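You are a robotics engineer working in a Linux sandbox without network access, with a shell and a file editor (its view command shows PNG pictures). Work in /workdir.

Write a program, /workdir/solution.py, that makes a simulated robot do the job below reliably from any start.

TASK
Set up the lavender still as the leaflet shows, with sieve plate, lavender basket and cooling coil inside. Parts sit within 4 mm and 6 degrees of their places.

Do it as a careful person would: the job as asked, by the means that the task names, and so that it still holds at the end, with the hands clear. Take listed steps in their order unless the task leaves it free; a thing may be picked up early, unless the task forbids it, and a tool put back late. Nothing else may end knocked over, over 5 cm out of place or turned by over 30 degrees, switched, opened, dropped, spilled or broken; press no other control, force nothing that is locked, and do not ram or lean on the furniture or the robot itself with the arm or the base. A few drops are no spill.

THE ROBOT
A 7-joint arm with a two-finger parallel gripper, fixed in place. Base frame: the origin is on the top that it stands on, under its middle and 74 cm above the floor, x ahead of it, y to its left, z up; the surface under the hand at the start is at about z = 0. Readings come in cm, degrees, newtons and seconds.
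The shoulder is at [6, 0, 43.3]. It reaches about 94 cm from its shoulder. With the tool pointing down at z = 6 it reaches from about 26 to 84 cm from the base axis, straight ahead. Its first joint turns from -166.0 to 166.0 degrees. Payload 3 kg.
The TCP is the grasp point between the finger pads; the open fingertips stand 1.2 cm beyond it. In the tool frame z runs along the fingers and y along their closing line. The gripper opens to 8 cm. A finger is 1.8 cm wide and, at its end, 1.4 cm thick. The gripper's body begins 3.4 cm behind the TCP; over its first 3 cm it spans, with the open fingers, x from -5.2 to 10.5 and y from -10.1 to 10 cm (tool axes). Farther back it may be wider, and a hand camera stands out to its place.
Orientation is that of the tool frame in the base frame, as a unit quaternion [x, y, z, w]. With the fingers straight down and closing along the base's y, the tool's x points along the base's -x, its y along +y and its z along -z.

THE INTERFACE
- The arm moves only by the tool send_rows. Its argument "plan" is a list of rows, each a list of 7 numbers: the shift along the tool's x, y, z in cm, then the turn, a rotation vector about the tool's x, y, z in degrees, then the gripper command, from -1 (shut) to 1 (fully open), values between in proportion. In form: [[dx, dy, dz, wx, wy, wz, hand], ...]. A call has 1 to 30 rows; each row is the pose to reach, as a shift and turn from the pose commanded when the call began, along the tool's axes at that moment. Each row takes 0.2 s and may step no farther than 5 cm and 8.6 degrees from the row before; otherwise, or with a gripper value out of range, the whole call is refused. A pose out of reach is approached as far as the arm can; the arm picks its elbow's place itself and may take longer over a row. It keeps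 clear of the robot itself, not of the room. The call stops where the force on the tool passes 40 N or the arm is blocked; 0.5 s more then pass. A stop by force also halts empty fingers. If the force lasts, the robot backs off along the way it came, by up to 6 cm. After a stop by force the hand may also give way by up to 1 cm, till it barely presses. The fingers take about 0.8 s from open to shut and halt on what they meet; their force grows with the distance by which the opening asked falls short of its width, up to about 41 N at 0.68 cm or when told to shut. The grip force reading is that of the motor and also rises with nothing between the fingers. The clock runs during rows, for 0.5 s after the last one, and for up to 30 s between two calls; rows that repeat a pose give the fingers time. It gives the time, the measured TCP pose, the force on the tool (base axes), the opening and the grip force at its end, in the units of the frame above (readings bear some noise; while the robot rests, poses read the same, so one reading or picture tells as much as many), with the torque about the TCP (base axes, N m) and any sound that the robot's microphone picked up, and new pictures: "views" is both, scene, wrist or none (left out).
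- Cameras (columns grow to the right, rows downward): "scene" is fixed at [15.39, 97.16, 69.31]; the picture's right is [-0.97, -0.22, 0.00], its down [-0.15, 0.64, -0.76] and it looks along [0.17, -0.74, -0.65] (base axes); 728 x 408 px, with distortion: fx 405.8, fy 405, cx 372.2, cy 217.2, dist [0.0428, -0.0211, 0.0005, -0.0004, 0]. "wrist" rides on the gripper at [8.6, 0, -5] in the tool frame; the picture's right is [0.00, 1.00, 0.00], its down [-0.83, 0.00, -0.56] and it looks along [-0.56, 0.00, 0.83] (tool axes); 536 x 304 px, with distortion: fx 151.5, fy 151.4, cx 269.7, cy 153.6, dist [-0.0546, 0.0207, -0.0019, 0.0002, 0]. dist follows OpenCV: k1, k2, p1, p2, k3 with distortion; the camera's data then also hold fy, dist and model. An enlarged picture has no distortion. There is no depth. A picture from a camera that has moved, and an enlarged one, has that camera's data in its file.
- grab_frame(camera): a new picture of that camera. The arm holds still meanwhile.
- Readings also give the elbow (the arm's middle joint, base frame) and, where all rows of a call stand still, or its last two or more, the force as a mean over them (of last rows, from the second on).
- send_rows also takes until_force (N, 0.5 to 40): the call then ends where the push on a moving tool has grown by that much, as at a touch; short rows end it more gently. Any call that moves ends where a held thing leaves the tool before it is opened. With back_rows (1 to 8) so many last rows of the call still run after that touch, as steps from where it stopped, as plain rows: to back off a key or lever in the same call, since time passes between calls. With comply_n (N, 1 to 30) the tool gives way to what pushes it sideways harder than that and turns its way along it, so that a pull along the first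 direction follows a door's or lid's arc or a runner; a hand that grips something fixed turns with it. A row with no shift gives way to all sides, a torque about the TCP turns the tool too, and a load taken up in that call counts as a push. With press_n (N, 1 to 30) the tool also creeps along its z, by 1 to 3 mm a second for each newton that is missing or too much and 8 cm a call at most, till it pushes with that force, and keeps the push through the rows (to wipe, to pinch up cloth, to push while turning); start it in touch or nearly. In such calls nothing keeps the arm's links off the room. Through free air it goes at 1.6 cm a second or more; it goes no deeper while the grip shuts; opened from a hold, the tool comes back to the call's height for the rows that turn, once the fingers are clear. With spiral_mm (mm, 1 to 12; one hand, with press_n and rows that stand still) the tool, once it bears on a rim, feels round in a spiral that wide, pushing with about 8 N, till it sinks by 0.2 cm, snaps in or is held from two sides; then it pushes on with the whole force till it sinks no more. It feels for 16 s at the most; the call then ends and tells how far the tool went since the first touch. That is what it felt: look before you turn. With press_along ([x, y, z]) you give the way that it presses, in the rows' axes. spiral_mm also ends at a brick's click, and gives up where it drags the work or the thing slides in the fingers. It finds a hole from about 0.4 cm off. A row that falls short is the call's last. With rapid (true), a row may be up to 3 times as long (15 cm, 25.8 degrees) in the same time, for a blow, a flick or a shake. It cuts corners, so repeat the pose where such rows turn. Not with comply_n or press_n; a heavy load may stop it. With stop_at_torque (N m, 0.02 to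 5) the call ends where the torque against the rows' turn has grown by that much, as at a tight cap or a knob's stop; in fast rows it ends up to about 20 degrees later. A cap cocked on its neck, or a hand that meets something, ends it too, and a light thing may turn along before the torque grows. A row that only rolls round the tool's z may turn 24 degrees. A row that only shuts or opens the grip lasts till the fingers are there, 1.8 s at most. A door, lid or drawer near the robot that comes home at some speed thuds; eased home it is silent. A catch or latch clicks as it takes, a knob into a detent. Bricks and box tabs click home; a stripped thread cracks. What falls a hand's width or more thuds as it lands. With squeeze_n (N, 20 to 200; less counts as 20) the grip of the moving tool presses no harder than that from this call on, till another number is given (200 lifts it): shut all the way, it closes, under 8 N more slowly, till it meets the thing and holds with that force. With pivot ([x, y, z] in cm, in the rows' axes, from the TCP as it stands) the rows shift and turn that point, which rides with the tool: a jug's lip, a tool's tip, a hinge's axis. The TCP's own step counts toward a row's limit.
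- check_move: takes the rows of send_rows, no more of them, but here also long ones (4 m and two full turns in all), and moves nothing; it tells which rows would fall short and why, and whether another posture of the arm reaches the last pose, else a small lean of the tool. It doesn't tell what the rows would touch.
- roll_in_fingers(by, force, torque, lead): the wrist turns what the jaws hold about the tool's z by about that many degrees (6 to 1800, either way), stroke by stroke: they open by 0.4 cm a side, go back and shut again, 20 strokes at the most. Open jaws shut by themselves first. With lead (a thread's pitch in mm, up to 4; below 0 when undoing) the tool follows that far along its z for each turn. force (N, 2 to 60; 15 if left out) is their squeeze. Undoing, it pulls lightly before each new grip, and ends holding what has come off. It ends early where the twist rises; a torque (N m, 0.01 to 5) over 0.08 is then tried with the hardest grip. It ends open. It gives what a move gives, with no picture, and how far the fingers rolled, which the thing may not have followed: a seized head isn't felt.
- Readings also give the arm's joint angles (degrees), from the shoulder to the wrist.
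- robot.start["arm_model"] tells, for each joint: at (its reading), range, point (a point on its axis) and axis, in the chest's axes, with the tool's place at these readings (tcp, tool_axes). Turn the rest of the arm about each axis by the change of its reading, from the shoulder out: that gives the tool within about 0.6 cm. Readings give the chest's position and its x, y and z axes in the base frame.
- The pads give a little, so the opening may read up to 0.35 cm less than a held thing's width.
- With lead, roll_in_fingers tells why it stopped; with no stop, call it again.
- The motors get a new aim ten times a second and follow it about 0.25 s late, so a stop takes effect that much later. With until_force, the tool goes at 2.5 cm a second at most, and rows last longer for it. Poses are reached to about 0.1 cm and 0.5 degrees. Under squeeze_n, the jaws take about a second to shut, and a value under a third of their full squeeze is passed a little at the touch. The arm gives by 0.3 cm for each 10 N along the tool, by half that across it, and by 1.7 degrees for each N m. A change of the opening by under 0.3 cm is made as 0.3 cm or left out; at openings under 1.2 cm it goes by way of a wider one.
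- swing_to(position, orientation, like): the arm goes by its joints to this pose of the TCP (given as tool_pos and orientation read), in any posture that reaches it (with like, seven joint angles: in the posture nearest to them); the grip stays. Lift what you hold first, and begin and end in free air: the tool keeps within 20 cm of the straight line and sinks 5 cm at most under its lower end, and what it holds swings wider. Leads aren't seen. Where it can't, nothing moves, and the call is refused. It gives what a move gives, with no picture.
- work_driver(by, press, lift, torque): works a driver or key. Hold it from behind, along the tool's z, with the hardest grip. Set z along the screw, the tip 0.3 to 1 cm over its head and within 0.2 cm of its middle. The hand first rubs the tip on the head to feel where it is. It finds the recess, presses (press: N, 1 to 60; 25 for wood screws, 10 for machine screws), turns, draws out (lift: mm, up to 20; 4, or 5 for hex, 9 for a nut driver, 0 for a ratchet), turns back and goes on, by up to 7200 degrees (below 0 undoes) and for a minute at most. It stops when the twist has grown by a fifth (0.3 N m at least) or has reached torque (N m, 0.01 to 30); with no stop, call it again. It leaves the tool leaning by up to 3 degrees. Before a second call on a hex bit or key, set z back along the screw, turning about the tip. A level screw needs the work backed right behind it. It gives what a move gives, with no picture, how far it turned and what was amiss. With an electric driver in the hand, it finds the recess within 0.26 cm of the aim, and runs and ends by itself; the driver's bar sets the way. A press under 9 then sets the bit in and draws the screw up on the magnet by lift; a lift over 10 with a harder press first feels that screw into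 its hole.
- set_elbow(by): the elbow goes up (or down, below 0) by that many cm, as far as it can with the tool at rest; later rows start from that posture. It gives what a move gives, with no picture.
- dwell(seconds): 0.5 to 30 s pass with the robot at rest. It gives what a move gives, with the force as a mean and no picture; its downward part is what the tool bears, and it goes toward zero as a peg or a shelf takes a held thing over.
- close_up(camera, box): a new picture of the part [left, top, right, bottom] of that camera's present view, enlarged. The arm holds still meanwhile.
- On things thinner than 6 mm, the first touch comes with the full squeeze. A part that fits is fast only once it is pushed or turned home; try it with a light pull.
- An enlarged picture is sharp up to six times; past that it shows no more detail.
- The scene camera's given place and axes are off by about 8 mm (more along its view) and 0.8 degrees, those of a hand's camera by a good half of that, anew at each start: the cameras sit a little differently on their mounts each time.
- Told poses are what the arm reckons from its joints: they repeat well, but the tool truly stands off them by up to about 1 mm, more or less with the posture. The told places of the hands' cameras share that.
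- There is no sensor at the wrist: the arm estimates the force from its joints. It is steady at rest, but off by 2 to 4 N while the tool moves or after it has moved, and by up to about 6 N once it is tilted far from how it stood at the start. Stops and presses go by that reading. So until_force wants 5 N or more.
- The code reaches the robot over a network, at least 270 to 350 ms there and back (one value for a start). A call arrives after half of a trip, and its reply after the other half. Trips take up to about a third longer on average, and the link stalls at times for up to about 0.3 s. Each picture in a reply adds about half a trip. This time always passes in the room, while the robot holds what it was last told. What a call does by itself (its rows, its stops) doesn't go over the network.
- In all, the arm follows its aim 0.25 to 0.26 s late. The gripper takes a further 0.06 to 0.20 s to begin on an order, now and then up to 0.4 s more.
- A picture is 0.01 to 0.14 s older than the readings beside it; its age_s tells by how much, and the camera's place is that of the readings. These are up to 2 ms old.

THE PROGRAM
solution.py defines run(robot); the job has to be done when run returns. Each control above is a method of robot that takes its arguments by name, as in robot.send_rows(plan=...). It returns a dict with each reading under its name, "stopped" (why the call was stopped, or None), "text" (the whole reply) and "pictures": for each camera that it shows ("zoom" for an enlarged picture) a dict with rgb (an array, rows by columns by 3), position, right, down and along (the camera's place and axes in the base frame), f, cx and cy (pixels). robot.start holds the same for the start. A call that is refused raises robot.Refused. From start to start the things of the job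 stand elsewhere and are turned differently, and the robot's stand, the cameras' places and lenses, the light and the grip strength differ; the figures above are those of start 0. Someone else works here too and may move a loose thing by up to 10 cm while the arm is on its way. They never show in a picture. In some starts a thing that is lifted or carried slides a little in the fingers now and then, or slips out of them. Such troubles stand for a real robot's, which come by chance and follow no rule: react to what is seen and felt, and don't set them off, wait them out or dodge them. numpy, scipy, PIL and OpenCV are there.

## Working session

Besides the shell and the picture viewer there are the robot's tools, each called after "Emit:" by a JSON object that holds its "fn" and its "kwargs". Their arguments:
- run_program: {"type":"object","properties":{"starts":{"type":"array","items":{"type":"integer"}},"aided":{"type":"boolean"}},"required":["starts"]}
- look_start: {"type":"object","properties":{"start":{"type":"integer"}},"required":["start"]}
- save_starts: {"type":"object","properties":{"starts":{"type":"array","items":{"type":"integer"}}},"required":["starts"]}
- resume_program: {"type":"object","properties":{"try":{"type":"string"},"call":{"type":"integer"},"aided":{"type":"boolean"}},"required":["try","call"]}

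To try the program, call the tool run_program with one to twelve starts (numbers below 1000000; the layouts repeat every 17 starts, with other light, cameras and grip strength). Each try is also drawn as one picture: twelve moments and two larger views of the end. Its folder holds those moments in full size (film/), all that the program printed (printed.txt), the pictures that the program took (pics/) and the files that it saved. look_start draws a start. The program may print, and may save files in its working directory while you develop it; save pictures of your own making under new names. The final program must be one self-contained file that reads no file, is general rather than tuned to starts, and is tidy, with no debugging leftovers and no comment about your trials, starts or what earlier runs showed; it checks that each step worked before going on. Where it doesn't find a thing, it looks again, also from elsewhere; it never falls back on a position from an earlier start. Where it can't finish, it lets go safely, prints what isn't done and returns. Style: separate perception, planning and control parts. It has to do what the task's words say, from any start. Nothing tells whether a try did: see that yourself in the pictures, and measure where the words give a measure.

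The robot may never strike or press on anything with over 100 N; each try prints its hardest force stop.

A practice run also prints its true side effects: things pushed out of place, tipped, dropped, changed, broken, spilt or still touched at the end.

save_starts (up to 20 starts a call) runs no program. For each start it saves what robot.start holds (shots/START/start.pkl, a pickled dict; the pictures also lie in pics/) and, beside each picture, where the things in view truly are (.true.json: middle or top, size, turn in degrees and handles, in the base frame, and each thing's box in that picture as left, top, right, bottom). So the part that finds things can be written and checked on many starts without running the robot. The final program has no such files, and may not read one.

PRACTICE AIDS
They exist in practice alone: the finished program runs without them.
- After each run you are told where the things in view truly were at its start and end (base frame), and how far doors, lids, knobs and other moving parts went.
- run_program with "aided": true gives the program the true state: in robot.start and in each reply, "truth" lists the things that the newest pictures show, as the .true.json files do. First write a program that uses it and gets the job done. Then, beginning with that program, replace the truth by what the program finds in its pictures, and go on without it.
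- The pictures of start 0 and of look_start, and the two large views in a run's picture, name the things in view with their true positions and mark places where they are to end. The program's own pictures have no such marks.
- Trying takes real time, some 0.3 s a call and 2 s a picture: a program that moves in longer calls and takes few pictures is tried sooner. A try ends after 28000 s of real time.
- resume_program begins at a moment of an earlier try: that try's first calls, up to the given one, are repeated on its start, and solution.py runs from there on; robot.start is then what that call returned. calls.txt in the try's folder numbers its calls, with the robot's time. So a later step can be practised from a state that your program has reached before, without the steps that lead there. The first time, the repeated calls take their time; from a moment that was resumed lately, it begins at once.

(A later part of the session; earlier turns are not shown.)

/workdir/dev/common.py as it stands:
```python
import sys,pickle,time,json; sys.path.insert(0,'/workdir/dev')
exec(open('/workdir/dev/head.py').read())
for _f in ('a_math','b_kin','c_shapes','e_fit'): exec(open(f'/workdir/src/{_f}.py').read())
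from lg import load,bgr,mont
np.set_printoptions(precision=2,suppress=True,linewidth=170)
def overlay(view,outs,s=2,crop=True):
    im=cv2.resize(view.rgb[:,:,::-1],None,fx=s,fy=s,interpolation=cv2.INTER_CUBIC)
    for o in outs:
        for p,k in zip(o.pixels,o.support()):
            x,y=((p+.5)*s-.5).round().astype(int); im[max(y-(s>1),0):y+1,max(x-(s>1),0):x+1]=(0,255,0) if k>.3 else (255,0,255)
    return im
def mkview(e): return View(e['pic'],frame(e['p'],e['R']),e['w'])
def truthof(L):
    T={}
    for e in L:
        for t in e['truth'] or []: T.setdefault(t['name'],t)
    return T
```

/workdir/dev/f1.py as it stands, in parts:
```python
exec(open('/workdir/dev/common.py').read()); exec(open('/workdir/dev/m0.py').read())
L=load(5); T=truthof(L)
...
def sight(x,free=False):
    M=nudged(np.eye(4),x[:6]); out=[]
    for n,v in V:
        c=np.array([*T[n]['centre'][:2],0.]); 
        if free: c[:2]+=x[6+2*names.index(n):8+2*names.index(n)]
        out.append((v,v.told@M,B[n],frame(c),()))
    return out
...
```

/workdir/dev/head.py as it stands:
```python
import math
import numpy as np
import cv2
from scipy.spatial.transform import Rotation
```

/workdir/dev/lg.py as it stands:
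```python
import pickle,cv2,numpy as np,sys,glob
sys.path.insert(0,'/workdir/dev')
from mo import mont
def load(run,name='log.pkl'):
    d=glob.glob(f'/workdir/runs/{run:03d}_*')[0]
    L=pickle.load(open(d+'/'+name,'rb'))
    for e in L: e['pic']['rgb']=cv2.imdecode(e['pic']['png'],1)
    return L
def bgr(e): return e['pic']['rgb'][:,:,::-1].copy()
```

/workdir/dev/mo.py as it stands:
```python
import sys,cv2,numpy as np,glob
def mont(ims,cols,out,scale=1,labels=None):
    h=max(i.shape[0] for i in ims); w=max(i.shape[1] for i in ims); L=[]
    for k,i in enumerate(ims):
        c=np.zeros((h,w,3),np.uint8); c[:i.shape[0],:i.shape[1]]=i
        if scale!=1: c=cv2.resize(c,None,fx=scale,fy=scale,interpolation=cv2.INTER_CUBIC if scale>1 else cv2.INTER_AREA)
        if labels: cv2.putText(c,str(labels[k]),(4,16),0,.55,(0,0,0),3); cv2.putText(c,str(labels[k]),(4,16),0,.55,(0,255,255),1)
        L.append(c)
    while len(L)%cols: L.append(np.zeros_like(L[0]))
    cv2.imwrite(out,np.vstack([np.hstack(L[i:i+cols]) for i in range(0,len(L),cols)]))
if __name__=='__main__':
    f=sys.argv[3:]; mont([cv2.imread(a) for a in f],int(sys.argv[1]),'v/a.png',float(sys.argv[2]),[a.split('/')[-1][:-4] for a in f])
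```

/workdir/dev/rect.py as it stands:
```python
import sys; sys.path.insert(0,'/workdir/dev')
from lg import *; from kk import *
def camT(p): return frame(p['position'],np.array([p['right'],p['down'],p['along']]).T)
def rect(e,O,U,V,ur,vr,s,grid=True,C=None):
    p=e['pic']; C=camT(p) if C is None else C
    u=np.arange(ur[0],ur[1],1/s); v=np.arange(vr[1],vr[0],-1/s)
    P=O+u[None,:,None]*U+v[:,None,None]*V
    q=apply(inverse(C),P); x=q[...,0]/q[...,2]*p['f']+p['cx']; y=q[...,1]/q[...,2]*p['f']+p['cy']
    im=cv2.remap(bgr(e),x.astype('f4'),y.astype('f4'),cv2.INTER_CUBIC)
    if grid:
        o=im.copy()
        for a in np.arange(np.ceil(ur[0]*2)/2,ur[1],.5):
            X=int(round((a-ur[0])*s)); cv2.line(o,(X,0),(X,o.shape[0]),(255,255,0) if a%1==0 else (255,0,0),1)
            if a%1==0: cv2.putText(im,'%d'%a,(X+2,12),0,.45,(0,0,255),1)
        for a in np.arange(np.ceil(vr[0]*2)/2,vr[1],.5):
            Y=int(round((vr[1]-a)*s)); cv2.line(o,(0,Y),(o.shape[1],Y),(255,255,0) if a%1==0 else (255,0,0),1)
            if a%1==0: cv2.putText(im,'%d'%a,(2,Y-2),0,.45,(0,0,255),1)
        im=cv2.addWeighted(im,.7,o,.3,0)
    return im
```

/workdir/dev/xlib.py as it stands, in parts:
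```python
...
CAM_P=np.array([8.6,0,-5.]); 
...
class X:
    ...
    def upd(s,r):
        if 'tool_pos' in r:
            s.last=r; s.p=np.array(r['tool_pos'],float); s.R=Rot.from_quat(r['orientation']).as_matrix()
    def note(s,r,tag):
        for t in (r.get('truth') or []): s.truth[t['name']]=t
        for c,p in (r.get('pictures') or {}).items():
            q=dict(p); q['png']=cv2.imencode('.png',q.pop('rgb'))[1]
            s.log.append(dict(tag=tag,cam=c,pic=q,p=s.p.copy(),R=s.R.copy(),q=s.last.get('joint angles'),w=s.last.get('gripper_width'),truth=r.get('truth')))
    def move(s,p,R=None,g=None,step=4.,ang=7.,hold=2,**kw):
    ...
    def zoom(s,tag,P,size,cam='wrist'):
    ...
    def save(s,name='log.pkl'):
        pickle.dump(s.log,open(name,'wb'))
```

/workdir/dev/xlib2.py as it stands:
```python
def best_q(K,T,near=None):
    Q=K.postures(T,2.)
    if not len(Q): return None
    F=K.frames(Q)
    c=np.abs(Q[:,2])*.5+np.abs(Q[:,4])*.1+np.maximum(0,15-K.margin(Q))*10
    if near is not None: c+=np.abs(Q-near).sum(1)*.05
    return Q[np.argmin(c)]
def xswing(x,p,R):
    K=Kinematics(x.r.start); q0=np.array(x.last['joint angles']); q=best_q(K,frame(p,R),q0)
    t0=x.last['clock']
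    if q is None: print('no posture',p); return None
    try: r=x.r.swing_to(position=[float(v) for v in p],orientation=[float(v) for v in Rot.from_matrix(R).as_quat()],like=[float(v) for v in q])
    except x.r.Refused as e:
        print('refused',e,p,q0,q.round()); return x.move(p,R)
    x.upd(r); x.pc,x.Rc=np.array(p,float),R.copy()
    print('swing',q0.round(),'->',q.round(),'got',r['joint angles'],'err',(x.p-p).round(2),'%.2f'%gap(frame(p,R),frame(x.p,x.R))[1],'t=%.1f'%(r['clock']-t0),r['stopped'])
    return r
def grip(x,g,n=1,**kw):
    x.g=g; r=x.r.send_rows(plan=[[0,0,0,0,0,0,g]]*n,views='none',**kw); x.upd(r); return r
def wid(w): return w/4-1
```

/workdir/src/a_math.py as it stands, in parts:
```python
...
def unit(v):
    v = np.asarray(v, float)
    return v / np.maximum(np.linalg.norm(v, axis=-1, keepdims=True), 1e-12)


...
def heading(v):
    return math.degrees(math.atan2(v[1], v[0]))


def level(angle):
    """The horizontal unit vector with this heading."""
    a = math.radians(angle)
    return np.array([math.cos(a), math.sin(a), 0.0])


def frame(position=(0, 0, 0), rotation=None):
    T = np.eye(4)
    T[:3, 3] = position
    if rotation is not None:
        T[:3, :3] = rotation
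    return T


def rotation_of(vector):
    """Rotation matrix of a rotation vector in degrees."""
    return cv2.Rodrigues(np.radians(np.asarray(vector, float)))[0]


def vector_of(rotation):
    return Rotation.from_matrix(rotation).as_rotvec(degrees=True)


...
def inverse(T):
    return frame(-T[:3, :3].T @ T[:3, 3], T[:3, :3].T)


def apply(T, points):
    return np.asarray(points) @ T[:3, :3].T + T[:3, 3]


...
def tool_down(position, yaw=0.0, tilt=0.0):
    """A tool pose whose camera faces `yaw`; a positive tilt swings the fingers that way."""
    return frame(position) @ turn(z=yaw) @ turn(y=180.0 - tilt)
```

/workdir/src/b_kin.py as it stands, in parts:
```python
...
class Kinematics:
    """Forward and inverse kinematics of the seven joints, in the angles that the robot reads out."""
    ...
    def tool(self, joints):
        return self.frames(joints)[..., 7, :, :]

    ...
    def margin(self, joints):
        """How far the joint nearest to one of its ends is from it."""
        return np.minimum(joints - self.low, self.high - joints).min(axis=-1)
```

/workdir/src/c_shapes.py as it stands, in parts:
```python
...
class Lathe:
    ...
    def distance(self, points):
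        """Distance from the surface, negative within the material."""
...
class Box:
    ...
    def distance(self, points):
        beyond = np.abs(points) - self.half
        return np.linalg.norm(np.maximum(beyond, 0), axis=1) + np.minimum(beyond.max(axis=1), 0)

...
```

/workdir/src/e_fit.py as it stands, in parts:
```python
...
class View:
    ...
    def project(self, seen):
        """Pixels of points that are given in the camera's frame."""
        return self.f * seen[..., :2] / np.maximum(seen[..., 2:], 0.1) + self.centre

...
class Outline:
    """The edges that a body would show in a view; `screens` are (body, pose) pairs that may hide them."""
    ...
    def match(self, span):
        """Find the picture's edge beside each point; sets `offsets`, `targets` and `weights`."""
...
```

View /workdir/v/a0.png

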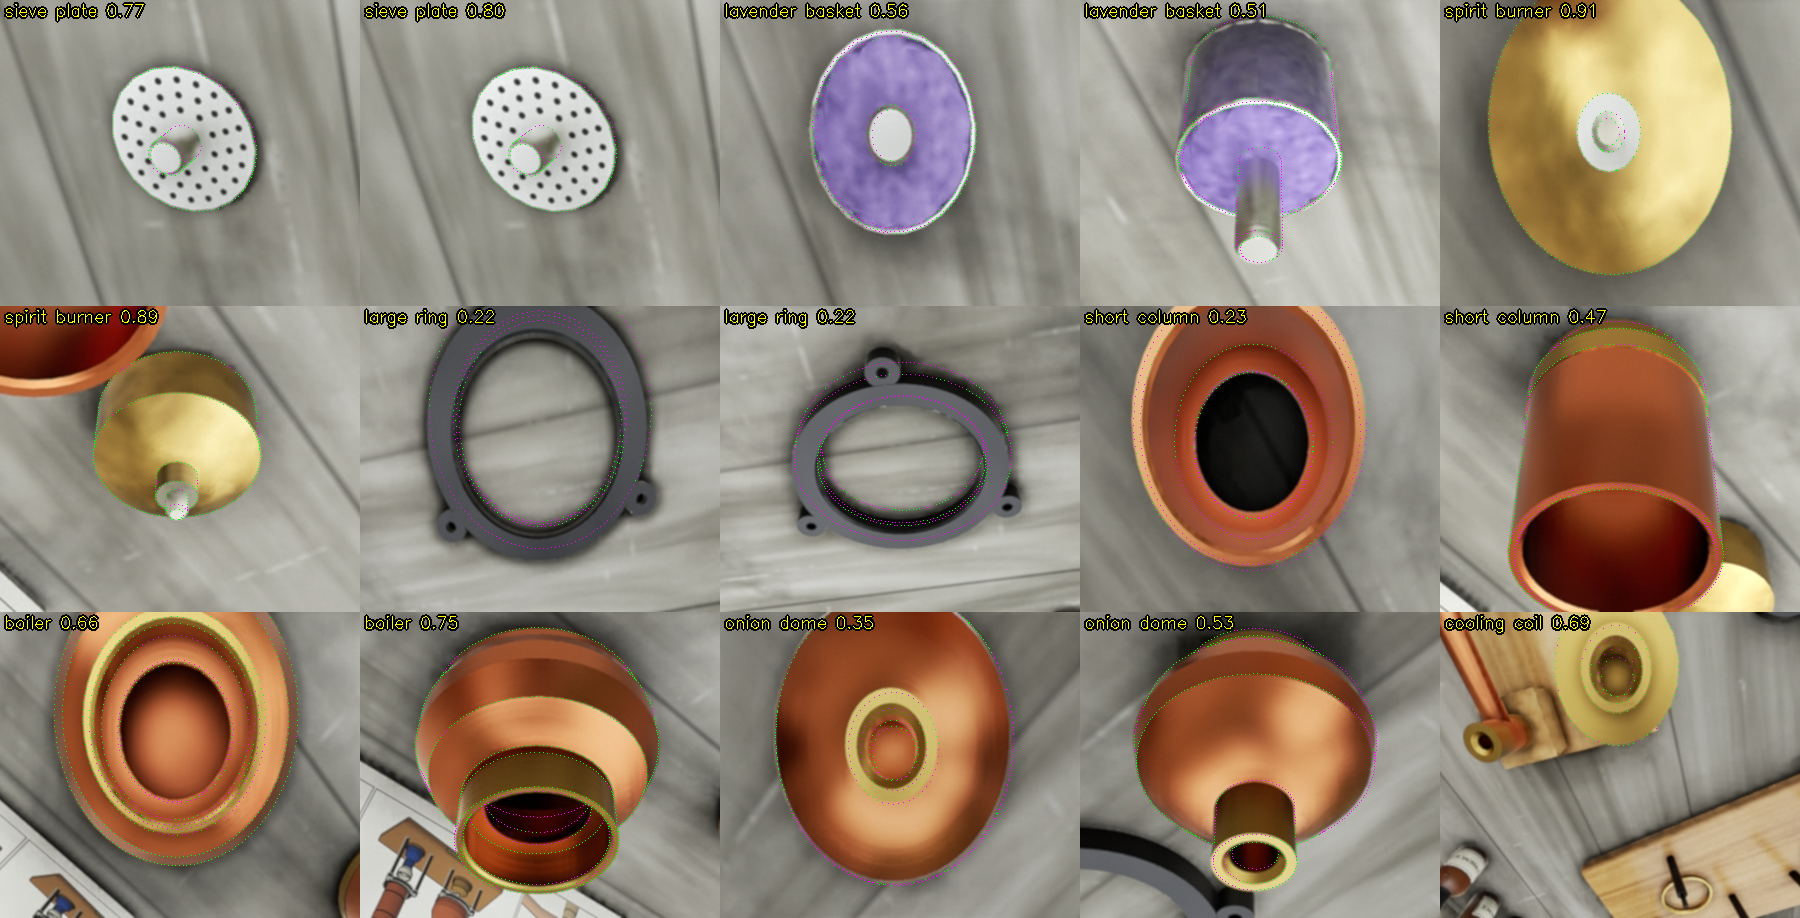

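View /workdir/v/a1.png

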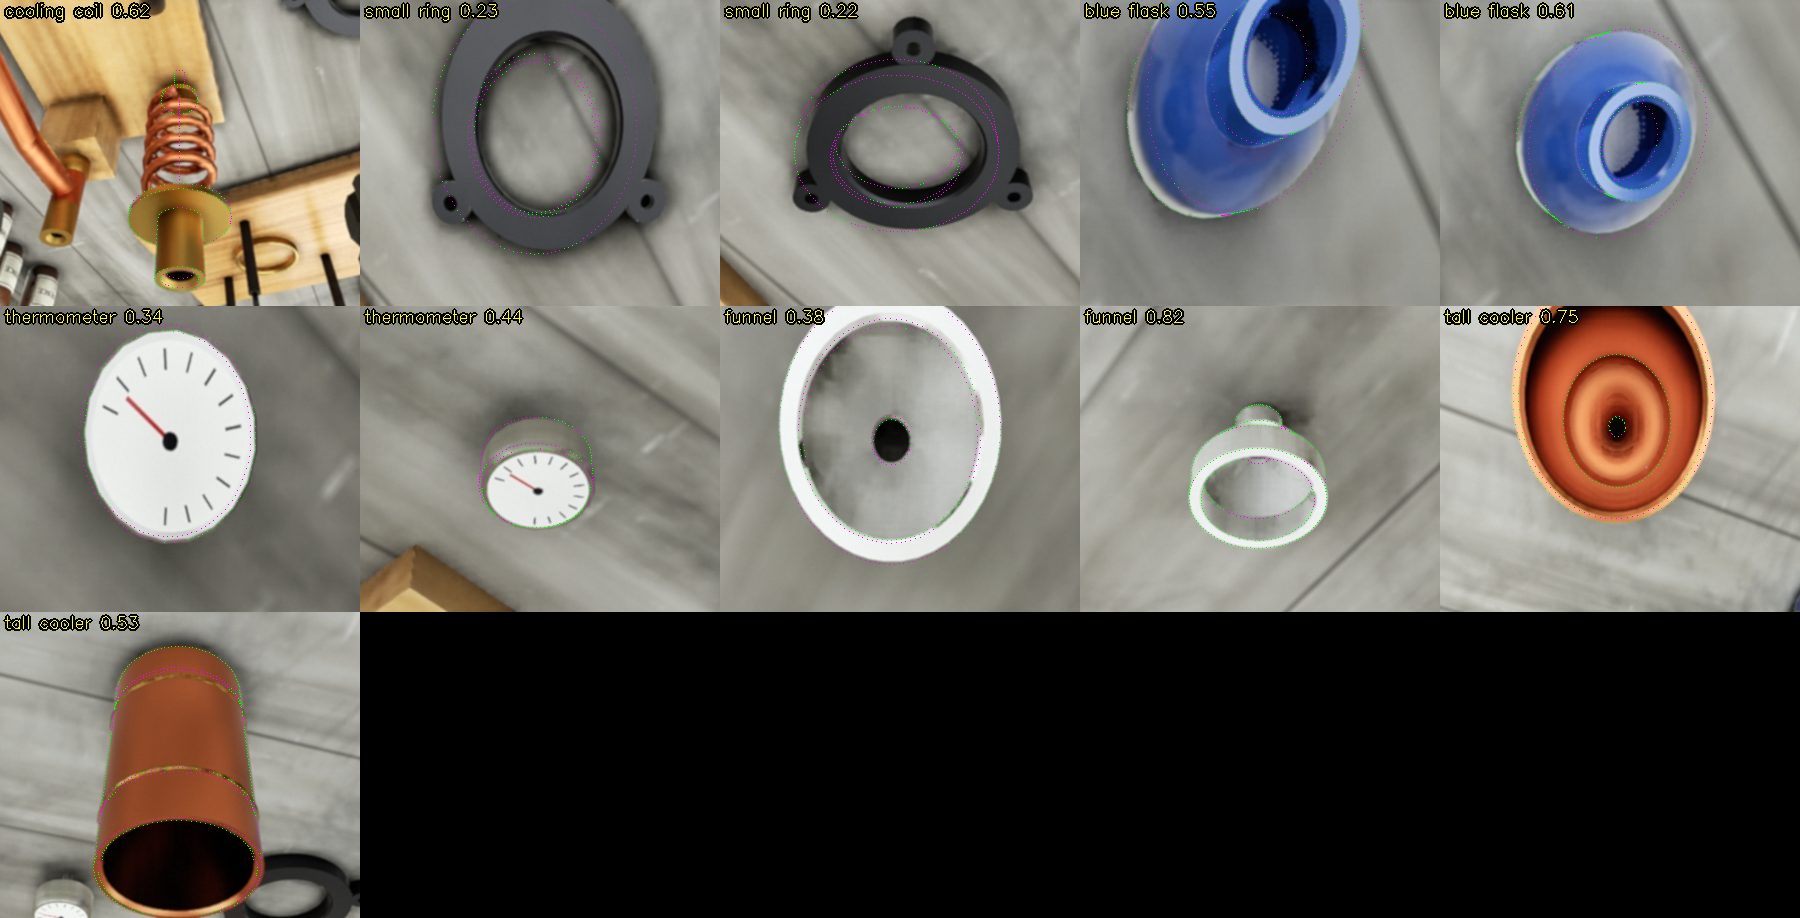

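```bash
cd /workdir; cat > dev/e4.py <<'E'
def hop(x,T,maxd=50):
    K=Kinematics(x.r.start); q0=np.array(x.last['joint angles']); q=best_q(K,T,q0)
    if q is None or K.margin(q)<4 or abs(q[2])>50: print('skip',T[:3,3],q); return None
    n=int(np.ceil(np.abs((q-q0)*[1,1,1,1,1,1,.5]).max()/maxd))
    for k in range(1,n+1):
        qq=q0+(q-q0)*k/n; F=K.tool(qq)
        r=x.r.swing_to(position=F[:3,3].tolist(),orientation=Rot.from_matrix(F[:3,:3]).as_quat().tolist(),like=qq.tolist()); x.upd(r)
        if r['stopped']: print(r['text']); raise SystemExit
    x.pc,x.Rc=T[:3,3].copy(),T[:3,:3].copy(); return r
def box(x,tag,b):
    r=x.r.close_up(camera='wrist',box=b); x.note(r,tag)
def run(robot):
    x=X(robot); np.set_printoptions(precision=2,suppress=True,linewidth=150)
    x.move([*x.p[:2],42])
    az=list(range(-105,100,34))
    if x.p[1]>0: az=az[::-1]
    for a in az:
        hop(x,tool_down(np.array([6,0,42])+level(a)*43,a,-14))
        box(x,'inner',[134,0,402,152]); box(x,'outer',[134,76,402,228]); box(x,'wide',[0,0,536,304])
    t=x.truth['still stand']; c=np.array([*t['centre'][:2],0.]); ax=level(t['yaw']); a0=heading(c-[6,0,0])
    hop(x,tool_down(np.array([6,0,38])+level(a0)*40,a0,0))
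    box(x,'fingers',[170,170,370,283]); grip(x,-.7); box(x,'fingers',[200,180,340,259]); grip(x,1)
    for yaw,tilt,off,h,side in ((0,-15,0,33,0),(75,0,6,26,1),(75,0,16,24,-1),(150,0,10,26,-1),(205,0,14,26,1),(205,15,5,30,-1),(150,-15,4,30,1),(-70,0,8,26,-1),(-70,10,16,25,1),(0,-20,-3,27,1)):
        P=c+ax*8*side+[0,0,6]; R=tool_down([0,0,0],a0+yaw,tilt)[:3,:3]
        p=np.array([P[0],P[1],h])-level(a0+yaw)*off-R@CAM_P
        r=np.hypot(p[0]-6,p[1]); p[:2]=[6,0]+unit(p[:2]-[6,0])*np.clip(r,32,42)
        if hop(x,frame(p,R)) is None: continue
        x.zoom('stand',P,17)
    hop(x,tool_down(np.array([6,0,26])+level(a0)*38,a0,0))
    if robot.start['tool_pos'][1]>28:
        for d in ([.03,0,0],[.03,0,0],[.03,0,0],[-.03,0,0],[-.03,0,0],[-.1,0,0],[0,.03,0],[0,.03,0],[0,-.05,0],[0,0,.03],[0,0,-.05],[0,0,-.5],[0,0,-.5],[0,0,2]):
            r=x.move(x.pc+d,hold=0); print(d,x.p-x.pc,vector_of(x.R@x.Rc.T),r['force'])
        for d in ([.2,0,0],[0,.2,0],[0,0,.2],[0,0,.2],[0,0,-.2],[0,0,-.2],[-.3,0,0]):
            r=x.move(x.pc,rotation_of(d)@x.Rc,hold=0); print(d,x.p-x.pc,vector_of(x.R@x.Rc.T),r['force'])
    x.save()
E
cat dev/head.py src/a_math.py src/b_kin.py dev/xlib.py dev/xlib2.py dev/e4.py > solution.py
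```

```text
(no output)
```

Emit:
{"fn": "run_program", "kwargs": {"starts": [4,2,8], "aided": true}}

```text
start 4: the program ran to its end; ended at 93 s after 77 calls; force stops 0; side effects: none; picture: runs/007_start4/film.png
truly, at the start (base frame, cm): still stand middle [41.0, -5.7, 6.7], turned 169.0 degrees; spirit burner middle [16.1, 31.6, 2.3], turned -142.0 degrees; large ring middle [23.4, 18.0, 0.5], turned -87.0 degrees; boiler middle [41.6, 19.3, 3.9], turned -75.0 degrees; sieve plate middle [21.3, 53.4, 1.2], turned 36.0 degrees; short column middle [40.2, 36.1, 3.8], turned 30.0 degrees; lavender basket middle [26.3, 30.5, 3.6], turned -95.0 degrees; onion dome middle [37.6, 53.2, 3.5], turned 164.0 degrees; funnel middle [26.2, -40.6, 1.8], turned 127.0 degrees; small ring middle [16.5, -26.8, 0.5], turned -55.0 degrees; tall cooler middle [31.2, -50.1, 5.0], turned 36.0 degrees; cooling coil middle [35.0, -25.0, 7.0], turned -90.0 degrees; swan neck middle [42.0, -32.0, 5.7], turned -90.0 degrees; thermometer middle [47.0, -30.2, 1.4], turned -88.0 degrees; leaflet middle [61.3, 31.6, 13.3], turned -90.0 degrees; oil phial middle [66.5, -2.0, 4.0], turned -84.0 degrees
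truly, at the end (base frame, cm): still stand middle [41.0, -5.7, 6.7], turned 169.0 degrees; spirit burner middle [16.1, 31.6, 2.3], turned -142.0 degrees; large ring middle [23.4, 18.0, 0.5], turned -87.0 degrees; boiler middle [41.6, 19.3, 3.9], turned -75.0 degrees; sieve plate middle [21.3, 53.4, 1.2], turned 36.0 degrees; short column middle [40.2, 36.1, 3.8], turned 30.0 degrees; lavender basket middle [26.3, 30.5, 3.6], turned -95.0 degrees; onion dome middle [37.6, 53.2, 3.5], turned 164.0 degrees; funnel middle [26.2, -40.6, 1.8], turned 127.0 degrees; small ring middle [16.5, -26.8, 0.5], turned -55.0 degrees; tall cooler middle [31.2, -50.1, 5.0], turned 36.0 degrees; cooling coil middle [35.0, -25.0, 7.0], turned -90.0 degrees; swan neck middle [42.0, -32.0, 5.7], turned -90.0 degrees; thermometer middle [47.0, -30.2, 1.4], turned -88.0 degrees; oil phial middle [64.5, -14.0, 4.0], turned -70.0 degrees; oil phial middle [66.5, -2.0, 4.0], turned -84.0 degrees
skip [37.93 -2.04 21.  ] [-113.01   69.62   88.53  162.87  -85.15   70.13  -17.  ]
skip [38.34 -2.71 21.  ] [-113.1    60.66   89.11  162.3   -81.13   61.91 -149.  ]
skip [44.42 -8.48 27.4 ] [  51.34   -8.11  -62.15  146.82  -17.28   52.08 -193.  ]
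[0.03, 0, 0] [-0.05 -0.02 -0.01] [-0.01 -0.11  0.07] [1.1, 0.6, 1.6]
[0.03, 0, 0] [-0.08 -0.02 -0.01] [-0.01 -0.11  0.07] [1.1, 0.5, 1.6]
[0.03, 0, 0] [-0.02 -0.03  0.01] [0.   0.   0.07] [0.4, 0.0, 1.7]
[-0.03, 0, 0] [ 0.02 -0.03  0.01] [-0.01 -0.11  0.07] [0.4, 0.1, 1.7]
[-0.03, 0, 0] [ 0.05 -0.03  0.01] [-0.01 -0.11  0.07] [0.4, 0.0, 1.7]
[-0.1, 0, 0] [ 0.02 -0.01  0.  ] [-0.01 -0.11  0.07] [1.5, -0.2, 1.7]
[0, 0.03, 0] [ 0.02 -0.04 -0.01] [-0.01 -0.11  0.07] [1.4, -0.3, 1.8]
[0, 0.03, 0] [ 0.02 -0.07 -0.01] [-0.01 -0.11  0.07] [1.4, -0.2, 1.7]
[0, -0.05, 0] [ 0.02 -0.02 -0.01] [-0.01 -0.11  0.07] [1.5, -0.3, 1.7]
[0, 0, 0.03] [ 0.02 -0.02 -0.04] [-0.01 -0.11  0.07] [1.5, -0.3, 1.7]
[0, 0, -0.05] [ 0.02 -0.02  0.01] [-0.01 -0.11  0.07] [1.4, -0.3, 1.7]
[0, 0, -0.5] [ 0.02 -0.   -0.04] [0.   0.   0.07] [0.7, -0.1, 2.9]
[0, 0, -0.5] [0.05 0.01 0.01] [-0.01 -0.11  0.07] [0.5, 0.3, 3.5]
[0, 0, 2] [ 0.    0.01 -0.03] [-0.01 -0.11  0.07] [-0.5, 0.2, 1.9]
[0.2, 0, 0] [ 0.   -0.   -0.05] [-0.21 -0.11  0.07] [-0.4, 0.2, 2.0]
[0, 0.2, 0] [ 0.01 -0.   -0.06] [ 0.28 -0.01  0.07] [-0.7, 0.0, 1.1]
[0, 0, 0.2] [ 0.01 -0.   -0.06] [ 0.28 -0.01 -0.13] [-0.7, -0.1, 1.0]
[0, 0, 0.2] [ 0.01 -0.   -0.06] [ 0.28 -0.01  0.13] [-0.4, 0.4, 1.0]
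[0, 0, -0.2] [ 0.01 -0.   -0.06] [ 0.28 -0.01 -0.13] [-0.5, 0.4, 1.5]
[0, 0, -0.2] [ 0.01 -0.   -0.07] [ 0.28 -0.01  0.07] [-0.5, 0.4, 1.4]
[-0.3, 0, 0] [ 0.    0.01 -0.07] [ 0.09 -0.31  0.08] [-0.2, 1.3, 1.9]

start 2: the program ran to its end; ended at 76 s after 57 calls; force stops 0; side effects: none; picture: runs/007_start2/film.png
truly, at the start (base frame, cm): still stand middle [26.4, 23.7, 6.7], turned -92.0 degrees; spirit burner middle [2.9, 28.0, 2.3], turned 158.0 degrees; large ring middle [30.8, 52.9, 0.5], turned 106.0 degrees; boiler middle [50.2, 20.5, 3.9], turned -116.0 degrees; sieve plate middle [17.7, 63.4, 1.2], turned -79.0 degrees; short column middle [35.5, 65.7, 3.8], turned -37.0 degrees; lavender basket middle [43.2, 40.6, 3.6], turned 58.0 degrees; onion dome middle [6.1, 63.5, 3.5], turned -104.0 degrees; funnel middle [29.8, -18.2, 1.4], turned 114.0 degrees; small ring middle [19.9, -2.7, 0.5], turned -90.0 degrees; tall cooler middle [33.0, -28.8, 5.0], turned 170.0 degrees; cooling coil middle [44.7, 5.8, 2.3], turned -47.0 degrees; swan neck middle [42.0, -12.0, 5.7], turned -90.0 degrees; parts board middle [38.5, -12.0, 2.9], turned -90.0 degrees; lavender plant middle [63.7, -15.5, 15.9], turned -90.0 degrees; oil phial middle [64.5, 6.0, 4.0], turned -70.0 degrees
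truly, at the end (base frame, cm): still stand middle [26.4, 23.7, 6.7], turned -92.0 degrees; spirit burner middle [2.9, 28.0, 2.3], turned 158.0 degrees; large ring middle [30.8, 52.9, 0.5], turned 106.0 degrees; boiler middle [50.2, 20.5, 3.9], turned -116.0 degrees; sieve plate middle [17.7, 63.4, 1.2], turned -79.0 degrees; short column middle [35.5, 65.7, 3.8], turned -37.0 degrees; lavender basket middle [43.2, 40.6, 3.6], turned 58.0 degrees; onion dome middle [6.1, 63.5, 3.5], turned -104.0 degrees; funnel middle [29.8, -18.2, 1.4], turned 114.0 degrees; small ring middle [19.9, -2.7, 0.5], turned -90.0 degrees; cooling coil middle [44.7, 5.8, 2.3], turned -47.0 degrees; swan neck middle [42.0, -12.0, 5.7], turned -90.0 degrees; oil phial middle [66.5, 18.0, 4.0], turned -84.0 degrees; leaflet middle [61.1, 56.0, 13.3], turned -93.0 degrees
skip [29.12 22.12 21.  ] [-65.53  61.09  89.36 163.08 -81.47  62.27 -29.  ]
skip [30.85 25.58 19.  ] [-46.38  25.55  78.82 158.79 -59.57  29.38 -37.  ]
skip [28.99 22.26 21.  ] [ -65.2    58.66   89.63  163.17  -80.35   60.04 -159.  ]
skip [27.24 31.48 21.  ] [111.95  -0.17 -56.05 159.93  -0.4   20.16  77.  ]

start 8: the program ran to its end; ended at 68 s after 53 calls; force stops 0; side effects: none; picture: runs/007_start8/film.png
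truly, at the start (base frame, cm): still stand middle [27.0, -11.0, 6.7], turned -137.0 degrees; spirit burner middle [17.3, 5.6, 2.3], turned 60.0 degrees; large ring middle [35.0, 31.9, 0.5], turned 53.0 degrees; boiler middle [59.1, -0.7, 3.9], turned -139.0 degrees; sieve plate middle [64.6, 25.1, 1.2], turned -175.0 degrees; short column middle [71.2, 18.5, 3.8], turned -105.0 degrees; lavender basket middle [25.8, 24.5, 3.6], turned -108.0 degrees; onion dome middle [51.6, 14.5, 3.5], turned 27.0 degrees; blue flask middle [-2.8, -20.3, 2.6], turned -140.0 degrees; funnel middle [35.7, -38.2, 1.8], turned 84.0 degrees; small ring middle [42.9, -21.8, 0.5], turned -69.0 degrees; tall cooler middle [-0.4, -40.1, 5.0], turned 13.0 degrees; cooling coil middle [6.1, -27.5, 2.3], turned -44.0 degrees; swan neck middle [17.4, -46.4, 5.7], turned -123.0 degrees; thermometer middle [-13.9, -47.6, 1.4], turned 20.0 degrees; oil phial middle [52.7, -41.4, 4.0], turned -129.0 degrees
truly, at the end (base frame, cm): still stand middle [27.0, -11.0, 6.7], turned -137.0 degrees; spirit burner middle [17.3, 5.6, 2.3], turned 60.0 degrees; large ring middle [35.0, 31.9, 0.5], turned 53.0 degrees; boiler middle [59.1, -0.7, 3.9], turned -139.0 degrees; sieve plate middle [64.6, 25.1, 1.2], turned -175.0 degrees; short column middle [71.2, 18.5, 3.8], turned -105.0 degrees; lavender basket middle [25.8, 24.5, 3.6], turned -108.0 degrees; onion dome middle [51.6, 14.5, 3.5], turned 27.0 degrees; blue flask middle [-2.8, -20.3, 2.6], turned -140.0 degrees; funnel middle [35.7, -38.2, 1.8], turned 84.0 degrees; small ring middle [42.9, -21.8, 0.5], turned -69.0 degrees; tall cooler middle [-0.4, -40.1, 5.0], turned 13.0 degrees; cooling coil middle [6.1, -27.5, 2.3], turned -44.0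 degrees; swan neck middle [17.4, -46.4, 5.7], turned -123.0 degrees; thermometer middle [-13.9, -47.6, 1.4], turned 20.0 degrees; oil phial middle [52.7, -41.4, 4.0], turned -129.0 degrees
skip [ 30.26 -20.87  21.  ] [ 30.06 -57.49 -90.26 163.21 -79.81  58.96 -37.  ]
skip [ 34.59 -14.38  19.  ] [-132.93   58.49   84.43  162.37  -84.65   58.46  -21.  ]
skip [37.09 -7.58 21.  ] [ 57.07 -57.51 -90.27 163.2  -79.82  58.98 -85.  ]
skip [ 30.83 -20.19  21.  ] [-109.67  -72.18   91.73  162.83   86.21   72.49   91.  ]
skip [ 28.32 -22.93  22.94] [-90.31   2.56  56.43 151.37 148.56 -15.57  53.  ]
skip [37.19 -7.15 21.  ] [-83.65 -62.74  90.84 163.02  82.22  63.77  33.  ]
```

Emit:
{"fn": "save_starts", "kwargs": {"starts": [17,18,19,20,21,36,53,1002]}}

```text
shots/17: start.pkl, pics/000_scene.true.json, pics/000_wrist.true.json
shots/18: start.pkl, pics/000_scene.true.json, pics/000_wrist.true.json
shots/19: start.pkl, pics/000_scene.true.json, pics/000_wrist.true.json
shots/20: start.pkl, pics/000_scene.true.json, pics/000_wrist.true.json
shots/21: start.pkl, pics/000_scene.true.json, pics/000_wrist.true.json
shots/36: start.pkl, pics/000_scene.true.json, pics/000_wrist.true.json
shots/53: start.pkl, pics/000_scene.true.json, pics/000_wrist.true.json
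shots/1002: start.pkl, pics/000_scene.true.json, pics/000_wrist.true.json
```

```bash
cd /workdir; python3 - <<'E'
import json,pickle,sys,numpy as np
sys.path.insert(0,'dev')
from lg import *
for s in (2,19,36,53,1,18,0,17):
    st=pickle.load(open(f'shots/{s}/start.pkl','rb')); d={}
    for c in ['scene','wrist']:
        for t in json.load(open(f'shots/{s}/pics/000_{c}.true.json'))['things']: d[t['name']]=t
    w=st['pictures']['wrist']
    print(s,st['tool_pos'],st['pictures']['scene']['position'],w['f'],w['cx'],w['dist'],[d[n]['centre'][:2] for n in('still stand','boiler','cooling coil','funnel') if n in d])
import glob
for r in ('007_start2',):
    L=pickle.load(open(f'runs/{r}/log.pkl','rb'))
    for e in L: e['pic']['rgb']=cv2.imdecode(e['pic']['png'],1)
    S=[e for e in L if e['tag'] in('inner','outer')][:12]
    mont([bgr(e) for e in S[0::2][:3]+S[1::2][:3]+S[0::2][3:]+S[1::2][3:]],3,'v/a.png')
E
```

```text
2 [45.04, -10.72, 31.2] [ -0.59  34.91 115.87] 151.5 269.7 [-0.0546  0.0207 -0.0019  0.0002  0.    ] [[26.4, 23.7], [50.2, 20.5], [44.7, 5.8], [29.8, -18.2]]
19 [45.88, -15.77, 28.18] [  2.59  50.76 112.9 ] 151.5 269.7 [-0.0546  0.0207 -0.0019  0.0002  0.    ] [[26.4, 23.7], [50.2, 20.5], [44.7, 5.8], [29.8, -18.2]]
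36 [33.64, 34.9, 32.24] [-19.98 126.96  89.94] 151.5 269.7 [-0.0546  0.0207 -0.0019  0.0002  0.    ] [[26.4, 23.7], [50.2, 20.5], [44.7, 5.8], [29.8, -18.2]]
53 [25.8, 41.28, 34.6] [-28.86  81.95  76.92] 151.5 269.7 [-0.0546  0.0207 -0.0019  0.0002  0.    ] [[26.4, 23.7], [50.2, 20.5], [44.7, 5.8], [29.8, -18.2]]
1 [38.42, -28.97, 31.11] [ -37.43 -125.66  154.21] 151.5 269.7 [-0.0546  0.0207 -0.0019  0.0002  0.    ] [[25.3, -31.0], [47.1, -27.7], [54.2, -44.0], [18.0, -78.8]]
18 [12.24, -40.18, 28.3] [  1.07 -42.51 116.53] 151.5 269.7 [-0.0546  0.0207 -0.0019  0.0002  0.    ] [[25.3, -31.0], [47.1, -27.7], [54.2, -44.0], [18.0, -78.8]]
0 [46.45, -5.77, 33.55] [15.39 97.16 69.31] 151.5 269.7 [-0.0546  0.0207 -0.0019  0.0002  0.    ] [[27.9, 8.0], [42.7, 33.8], [51.7, -10.7], [42.6, 2.4]]
17 [50.2, 24.88, 30.07] [ -7.94  96.36 118.42] 151.5 269.7 [-0.0546  0.0207 -0.0019  0.0002  0.    ] [[27.9, 8.0], [42.7, 33.8], [51.7, -10.7], [42.6, 2.4]]
```

View /workdir/v/a.png

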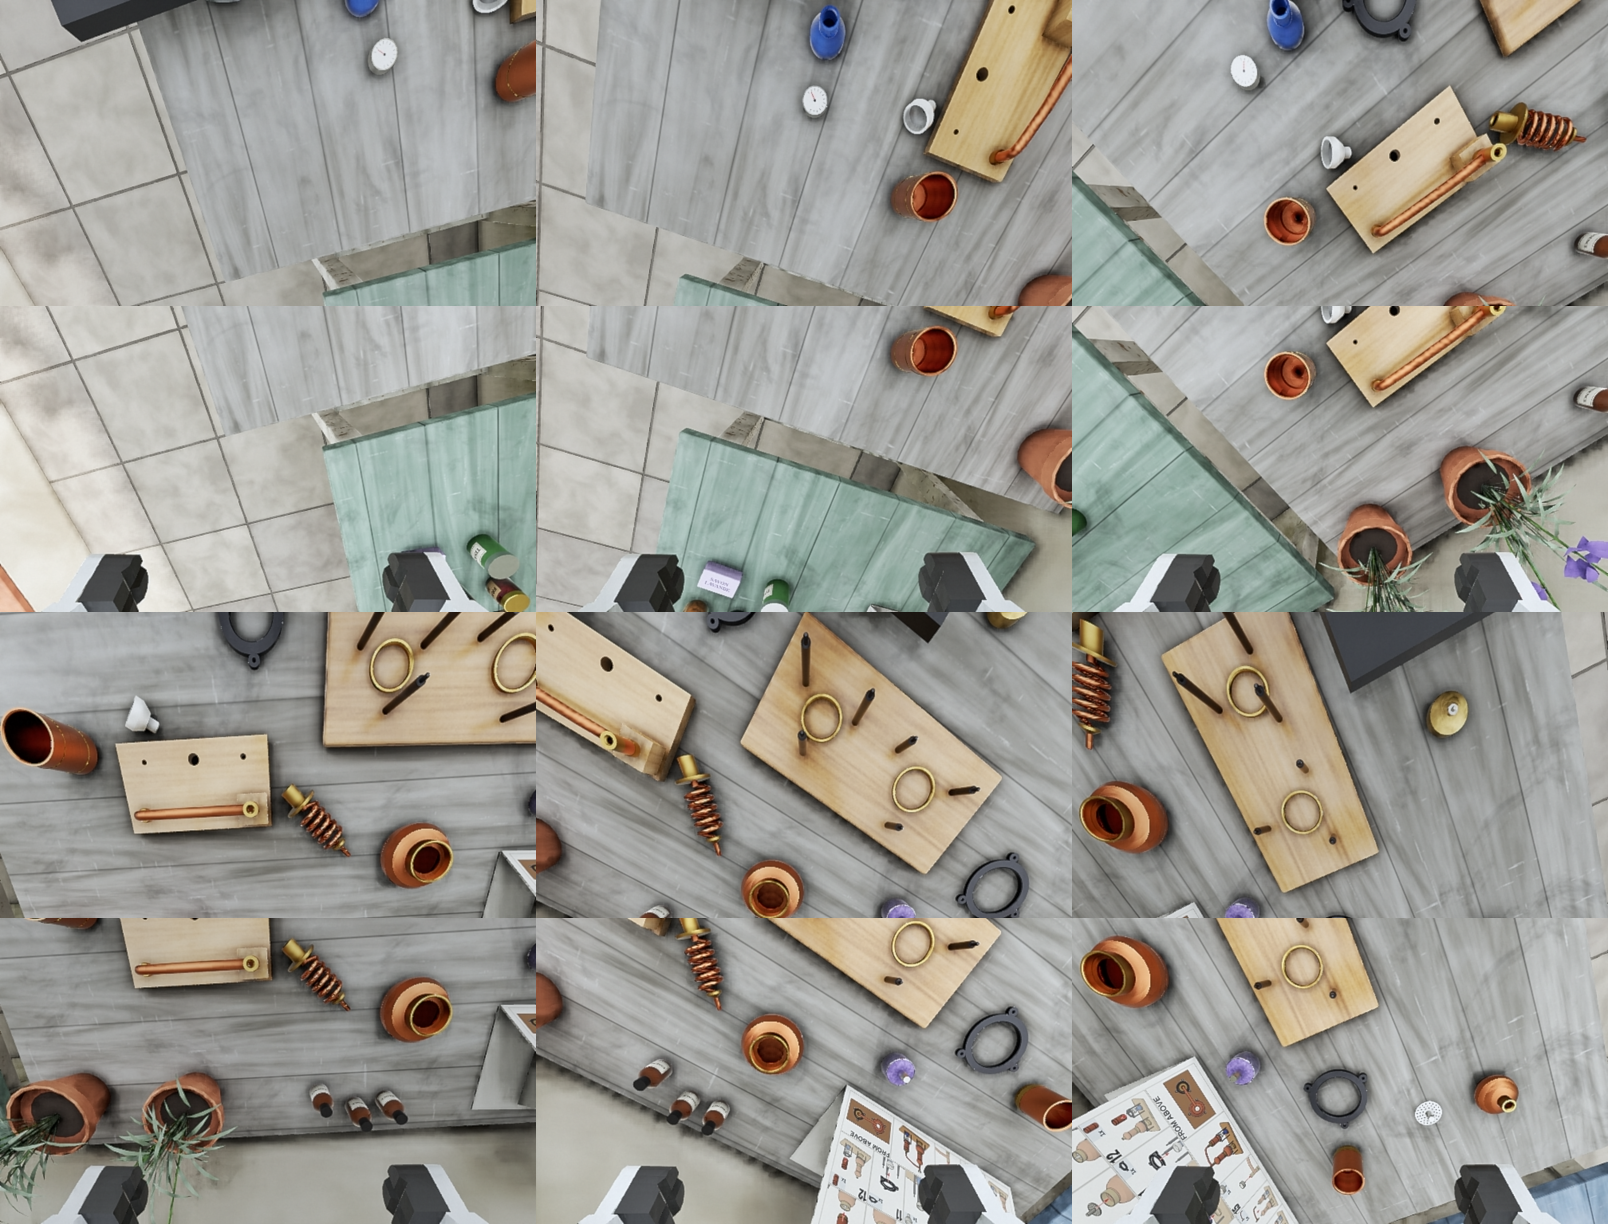

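```bash
cd /workdir
cat > dev/lg.py <<'E'
import pickle,cv2,numpy as np,sys,glob
sys.path.insert(0,'/workdir/dev')
from mo import mont
def load(run,start=None,name='log.pkl'):
    d=glob.glob(f'/workdir/runs/{run:03d}_*' if start is None else f'/workdir/runs/{run:03d}_start{start}')[0]
    L=pickle.load(open(d+'/'+name,'rb'))
    for e in L: e['pic']['rgb']=cv2.imdecode(e['pic']['png'],1)
    return L
def bgr(e): return e['pic']['rgb'][:,:,::-1].copy()
E
cat > dev/shapefit.py <<'E'
exec(open('/workdir/dev/common.py').read())
def tags(body,P):
    D=np.array([np.abs(s.distance(apply(inverse(s.at),P))) for s in body.shapes]); k=D.argmin(0); out=[]
    for i,s in enumerate(body.shapes):
        m=np.flatnonzero(k==i); p=apply(inverse(s.at),P[m])
        if isinstance(s,Box): out.append((m,p/s.half))
        else:
            r=np.hypot(p[:,0],p[:,1])[:,None]-s.start[:,0]; z=p[:,2:]-s.start[:,1]; dr,dz=s.step.T
            sh=np.clip((r*dr+z*dz)/s.length**2,0,1); j=np.hypot(r-sh*dr,z-sh*dz).argmin(1)
            out.append((m,(j,sh[np.arange(len(j)),j],np.arctan2(p[:,1],p[:,0]))))
    return out
def untag(body,tg,n):
    P=np.zeros((n,3))
    for s,(m,t) in zip(body.shapes,tg):
        if not len(m): continue
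        if isinstance(s,Box): p=t*s.half
        else:
            j,sh,a=t; rz=s.start[j]+sh[:,None]*s.step[j]; p=np.stack([rz[:,0]*np.cos(a),rz[:,0]*np.sin(a),rz[:,1]],1)
        P[m]=apply(s.at,p)
    return P
class Par(dict):
    """p(name, init, slack) -> current value"""
    def __init__(s): s.init={}; s.slack={}
    def __call__(s,n,v=0.,sl=.2):
        if n not in s: s[n]=np.array(v,float); s.init[n]=np.array(v,float); s.slack[n]=np.broadcast_to(sl,s[n].shape).astype(float)
        return s[n] if s[n].ndim else float(s[n])
    def vec(s,d=None): return np.concatenate([np.ravel((s if d is None else d)[k]) for k in s])
    def put(s,x):
        i=0
        for k in s: n=s[k].size; s[k]=x[i:i+n].reshape(s[k].shape).copy(); i+=n
def shapefit(sight,p,spans=(8,6,4,3,2,2),spacing=4.):
    sight(p); x=p.vec(); x0=p.vec(p.init); sl=p.vec(p.slack)
    for span in spans:
        p.put(x); S=sight(p); O=[Outline(*s,spacing=spacing).match(span) for s in S]; TG=[tags(s[2],o.points) for s,o in zip(S,O)]
        def miss(x):
            p.put(x); r=[]
            for s,o,t in zip(sight(p),O,TG):
                P=untag(s[2],t,len(o.points)); r.append(np.sum((o.view.project(apply(inverse(s[1])@s[3],P))-o.targets)*o.normals,1))
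            return np.concatenate(r)
        m=miss(x); J=np.stack([(miss(x+d)-m)/1e-3 for d in np.eye(len(x))*1e-3],1); tr=np.concatenate([o.weights for o in O])/4; c=np.zeros(len(x))
        for sc in np.geomspace(span,max(span/5,.5),6):
            w=tr/(1+((m+J@c)/sc)**2)**2; N=J.T@(J*w[:,None])+np.diag(sl**-2); c=-np.linalg.solve(N,J.T@(w*m)+(x-x0)/sl**2)
        x=x+c
    p.put(np.sqrt(np.diag(np.linalg.inv(N)))); p.sd=dict(p); p.put(x)
    return [Outline(*s,spacing=spacing).match(2) for s in sight(p)]
def show(p,pre=''):
    with np.printoptions(precision=3):
        for k in p:
            if k.startswith(pre): print(k,np.round(p[k],3),'sd %.3f'%np.max(p.sd[k]))
E
python3 - <<'E'
exec(open('/workdir/dev/shapefit.py').read())
from rect import rect
L=load(7,4); T=truthof(L); t=T['still stand']
c=np.array([*t['centre'][:2],0.]); U=level(t['yaw']); V=level(t['yaw']+90)
e=[e for e in L if e['tag']=='inner'][3]
a=rect(e,c+[0,0,1.4],U,V,(-19,19),(-10,10),24)
S=[e for e in L if e['tag'] in('stand','fingers')]
mont([a]+[bgr(e) for e in S[:1]],2,'v/a0.png'); mont([bgr(e) for e in S[1:]],3,'v/a1.png')
E
```

```text
(no output)
```

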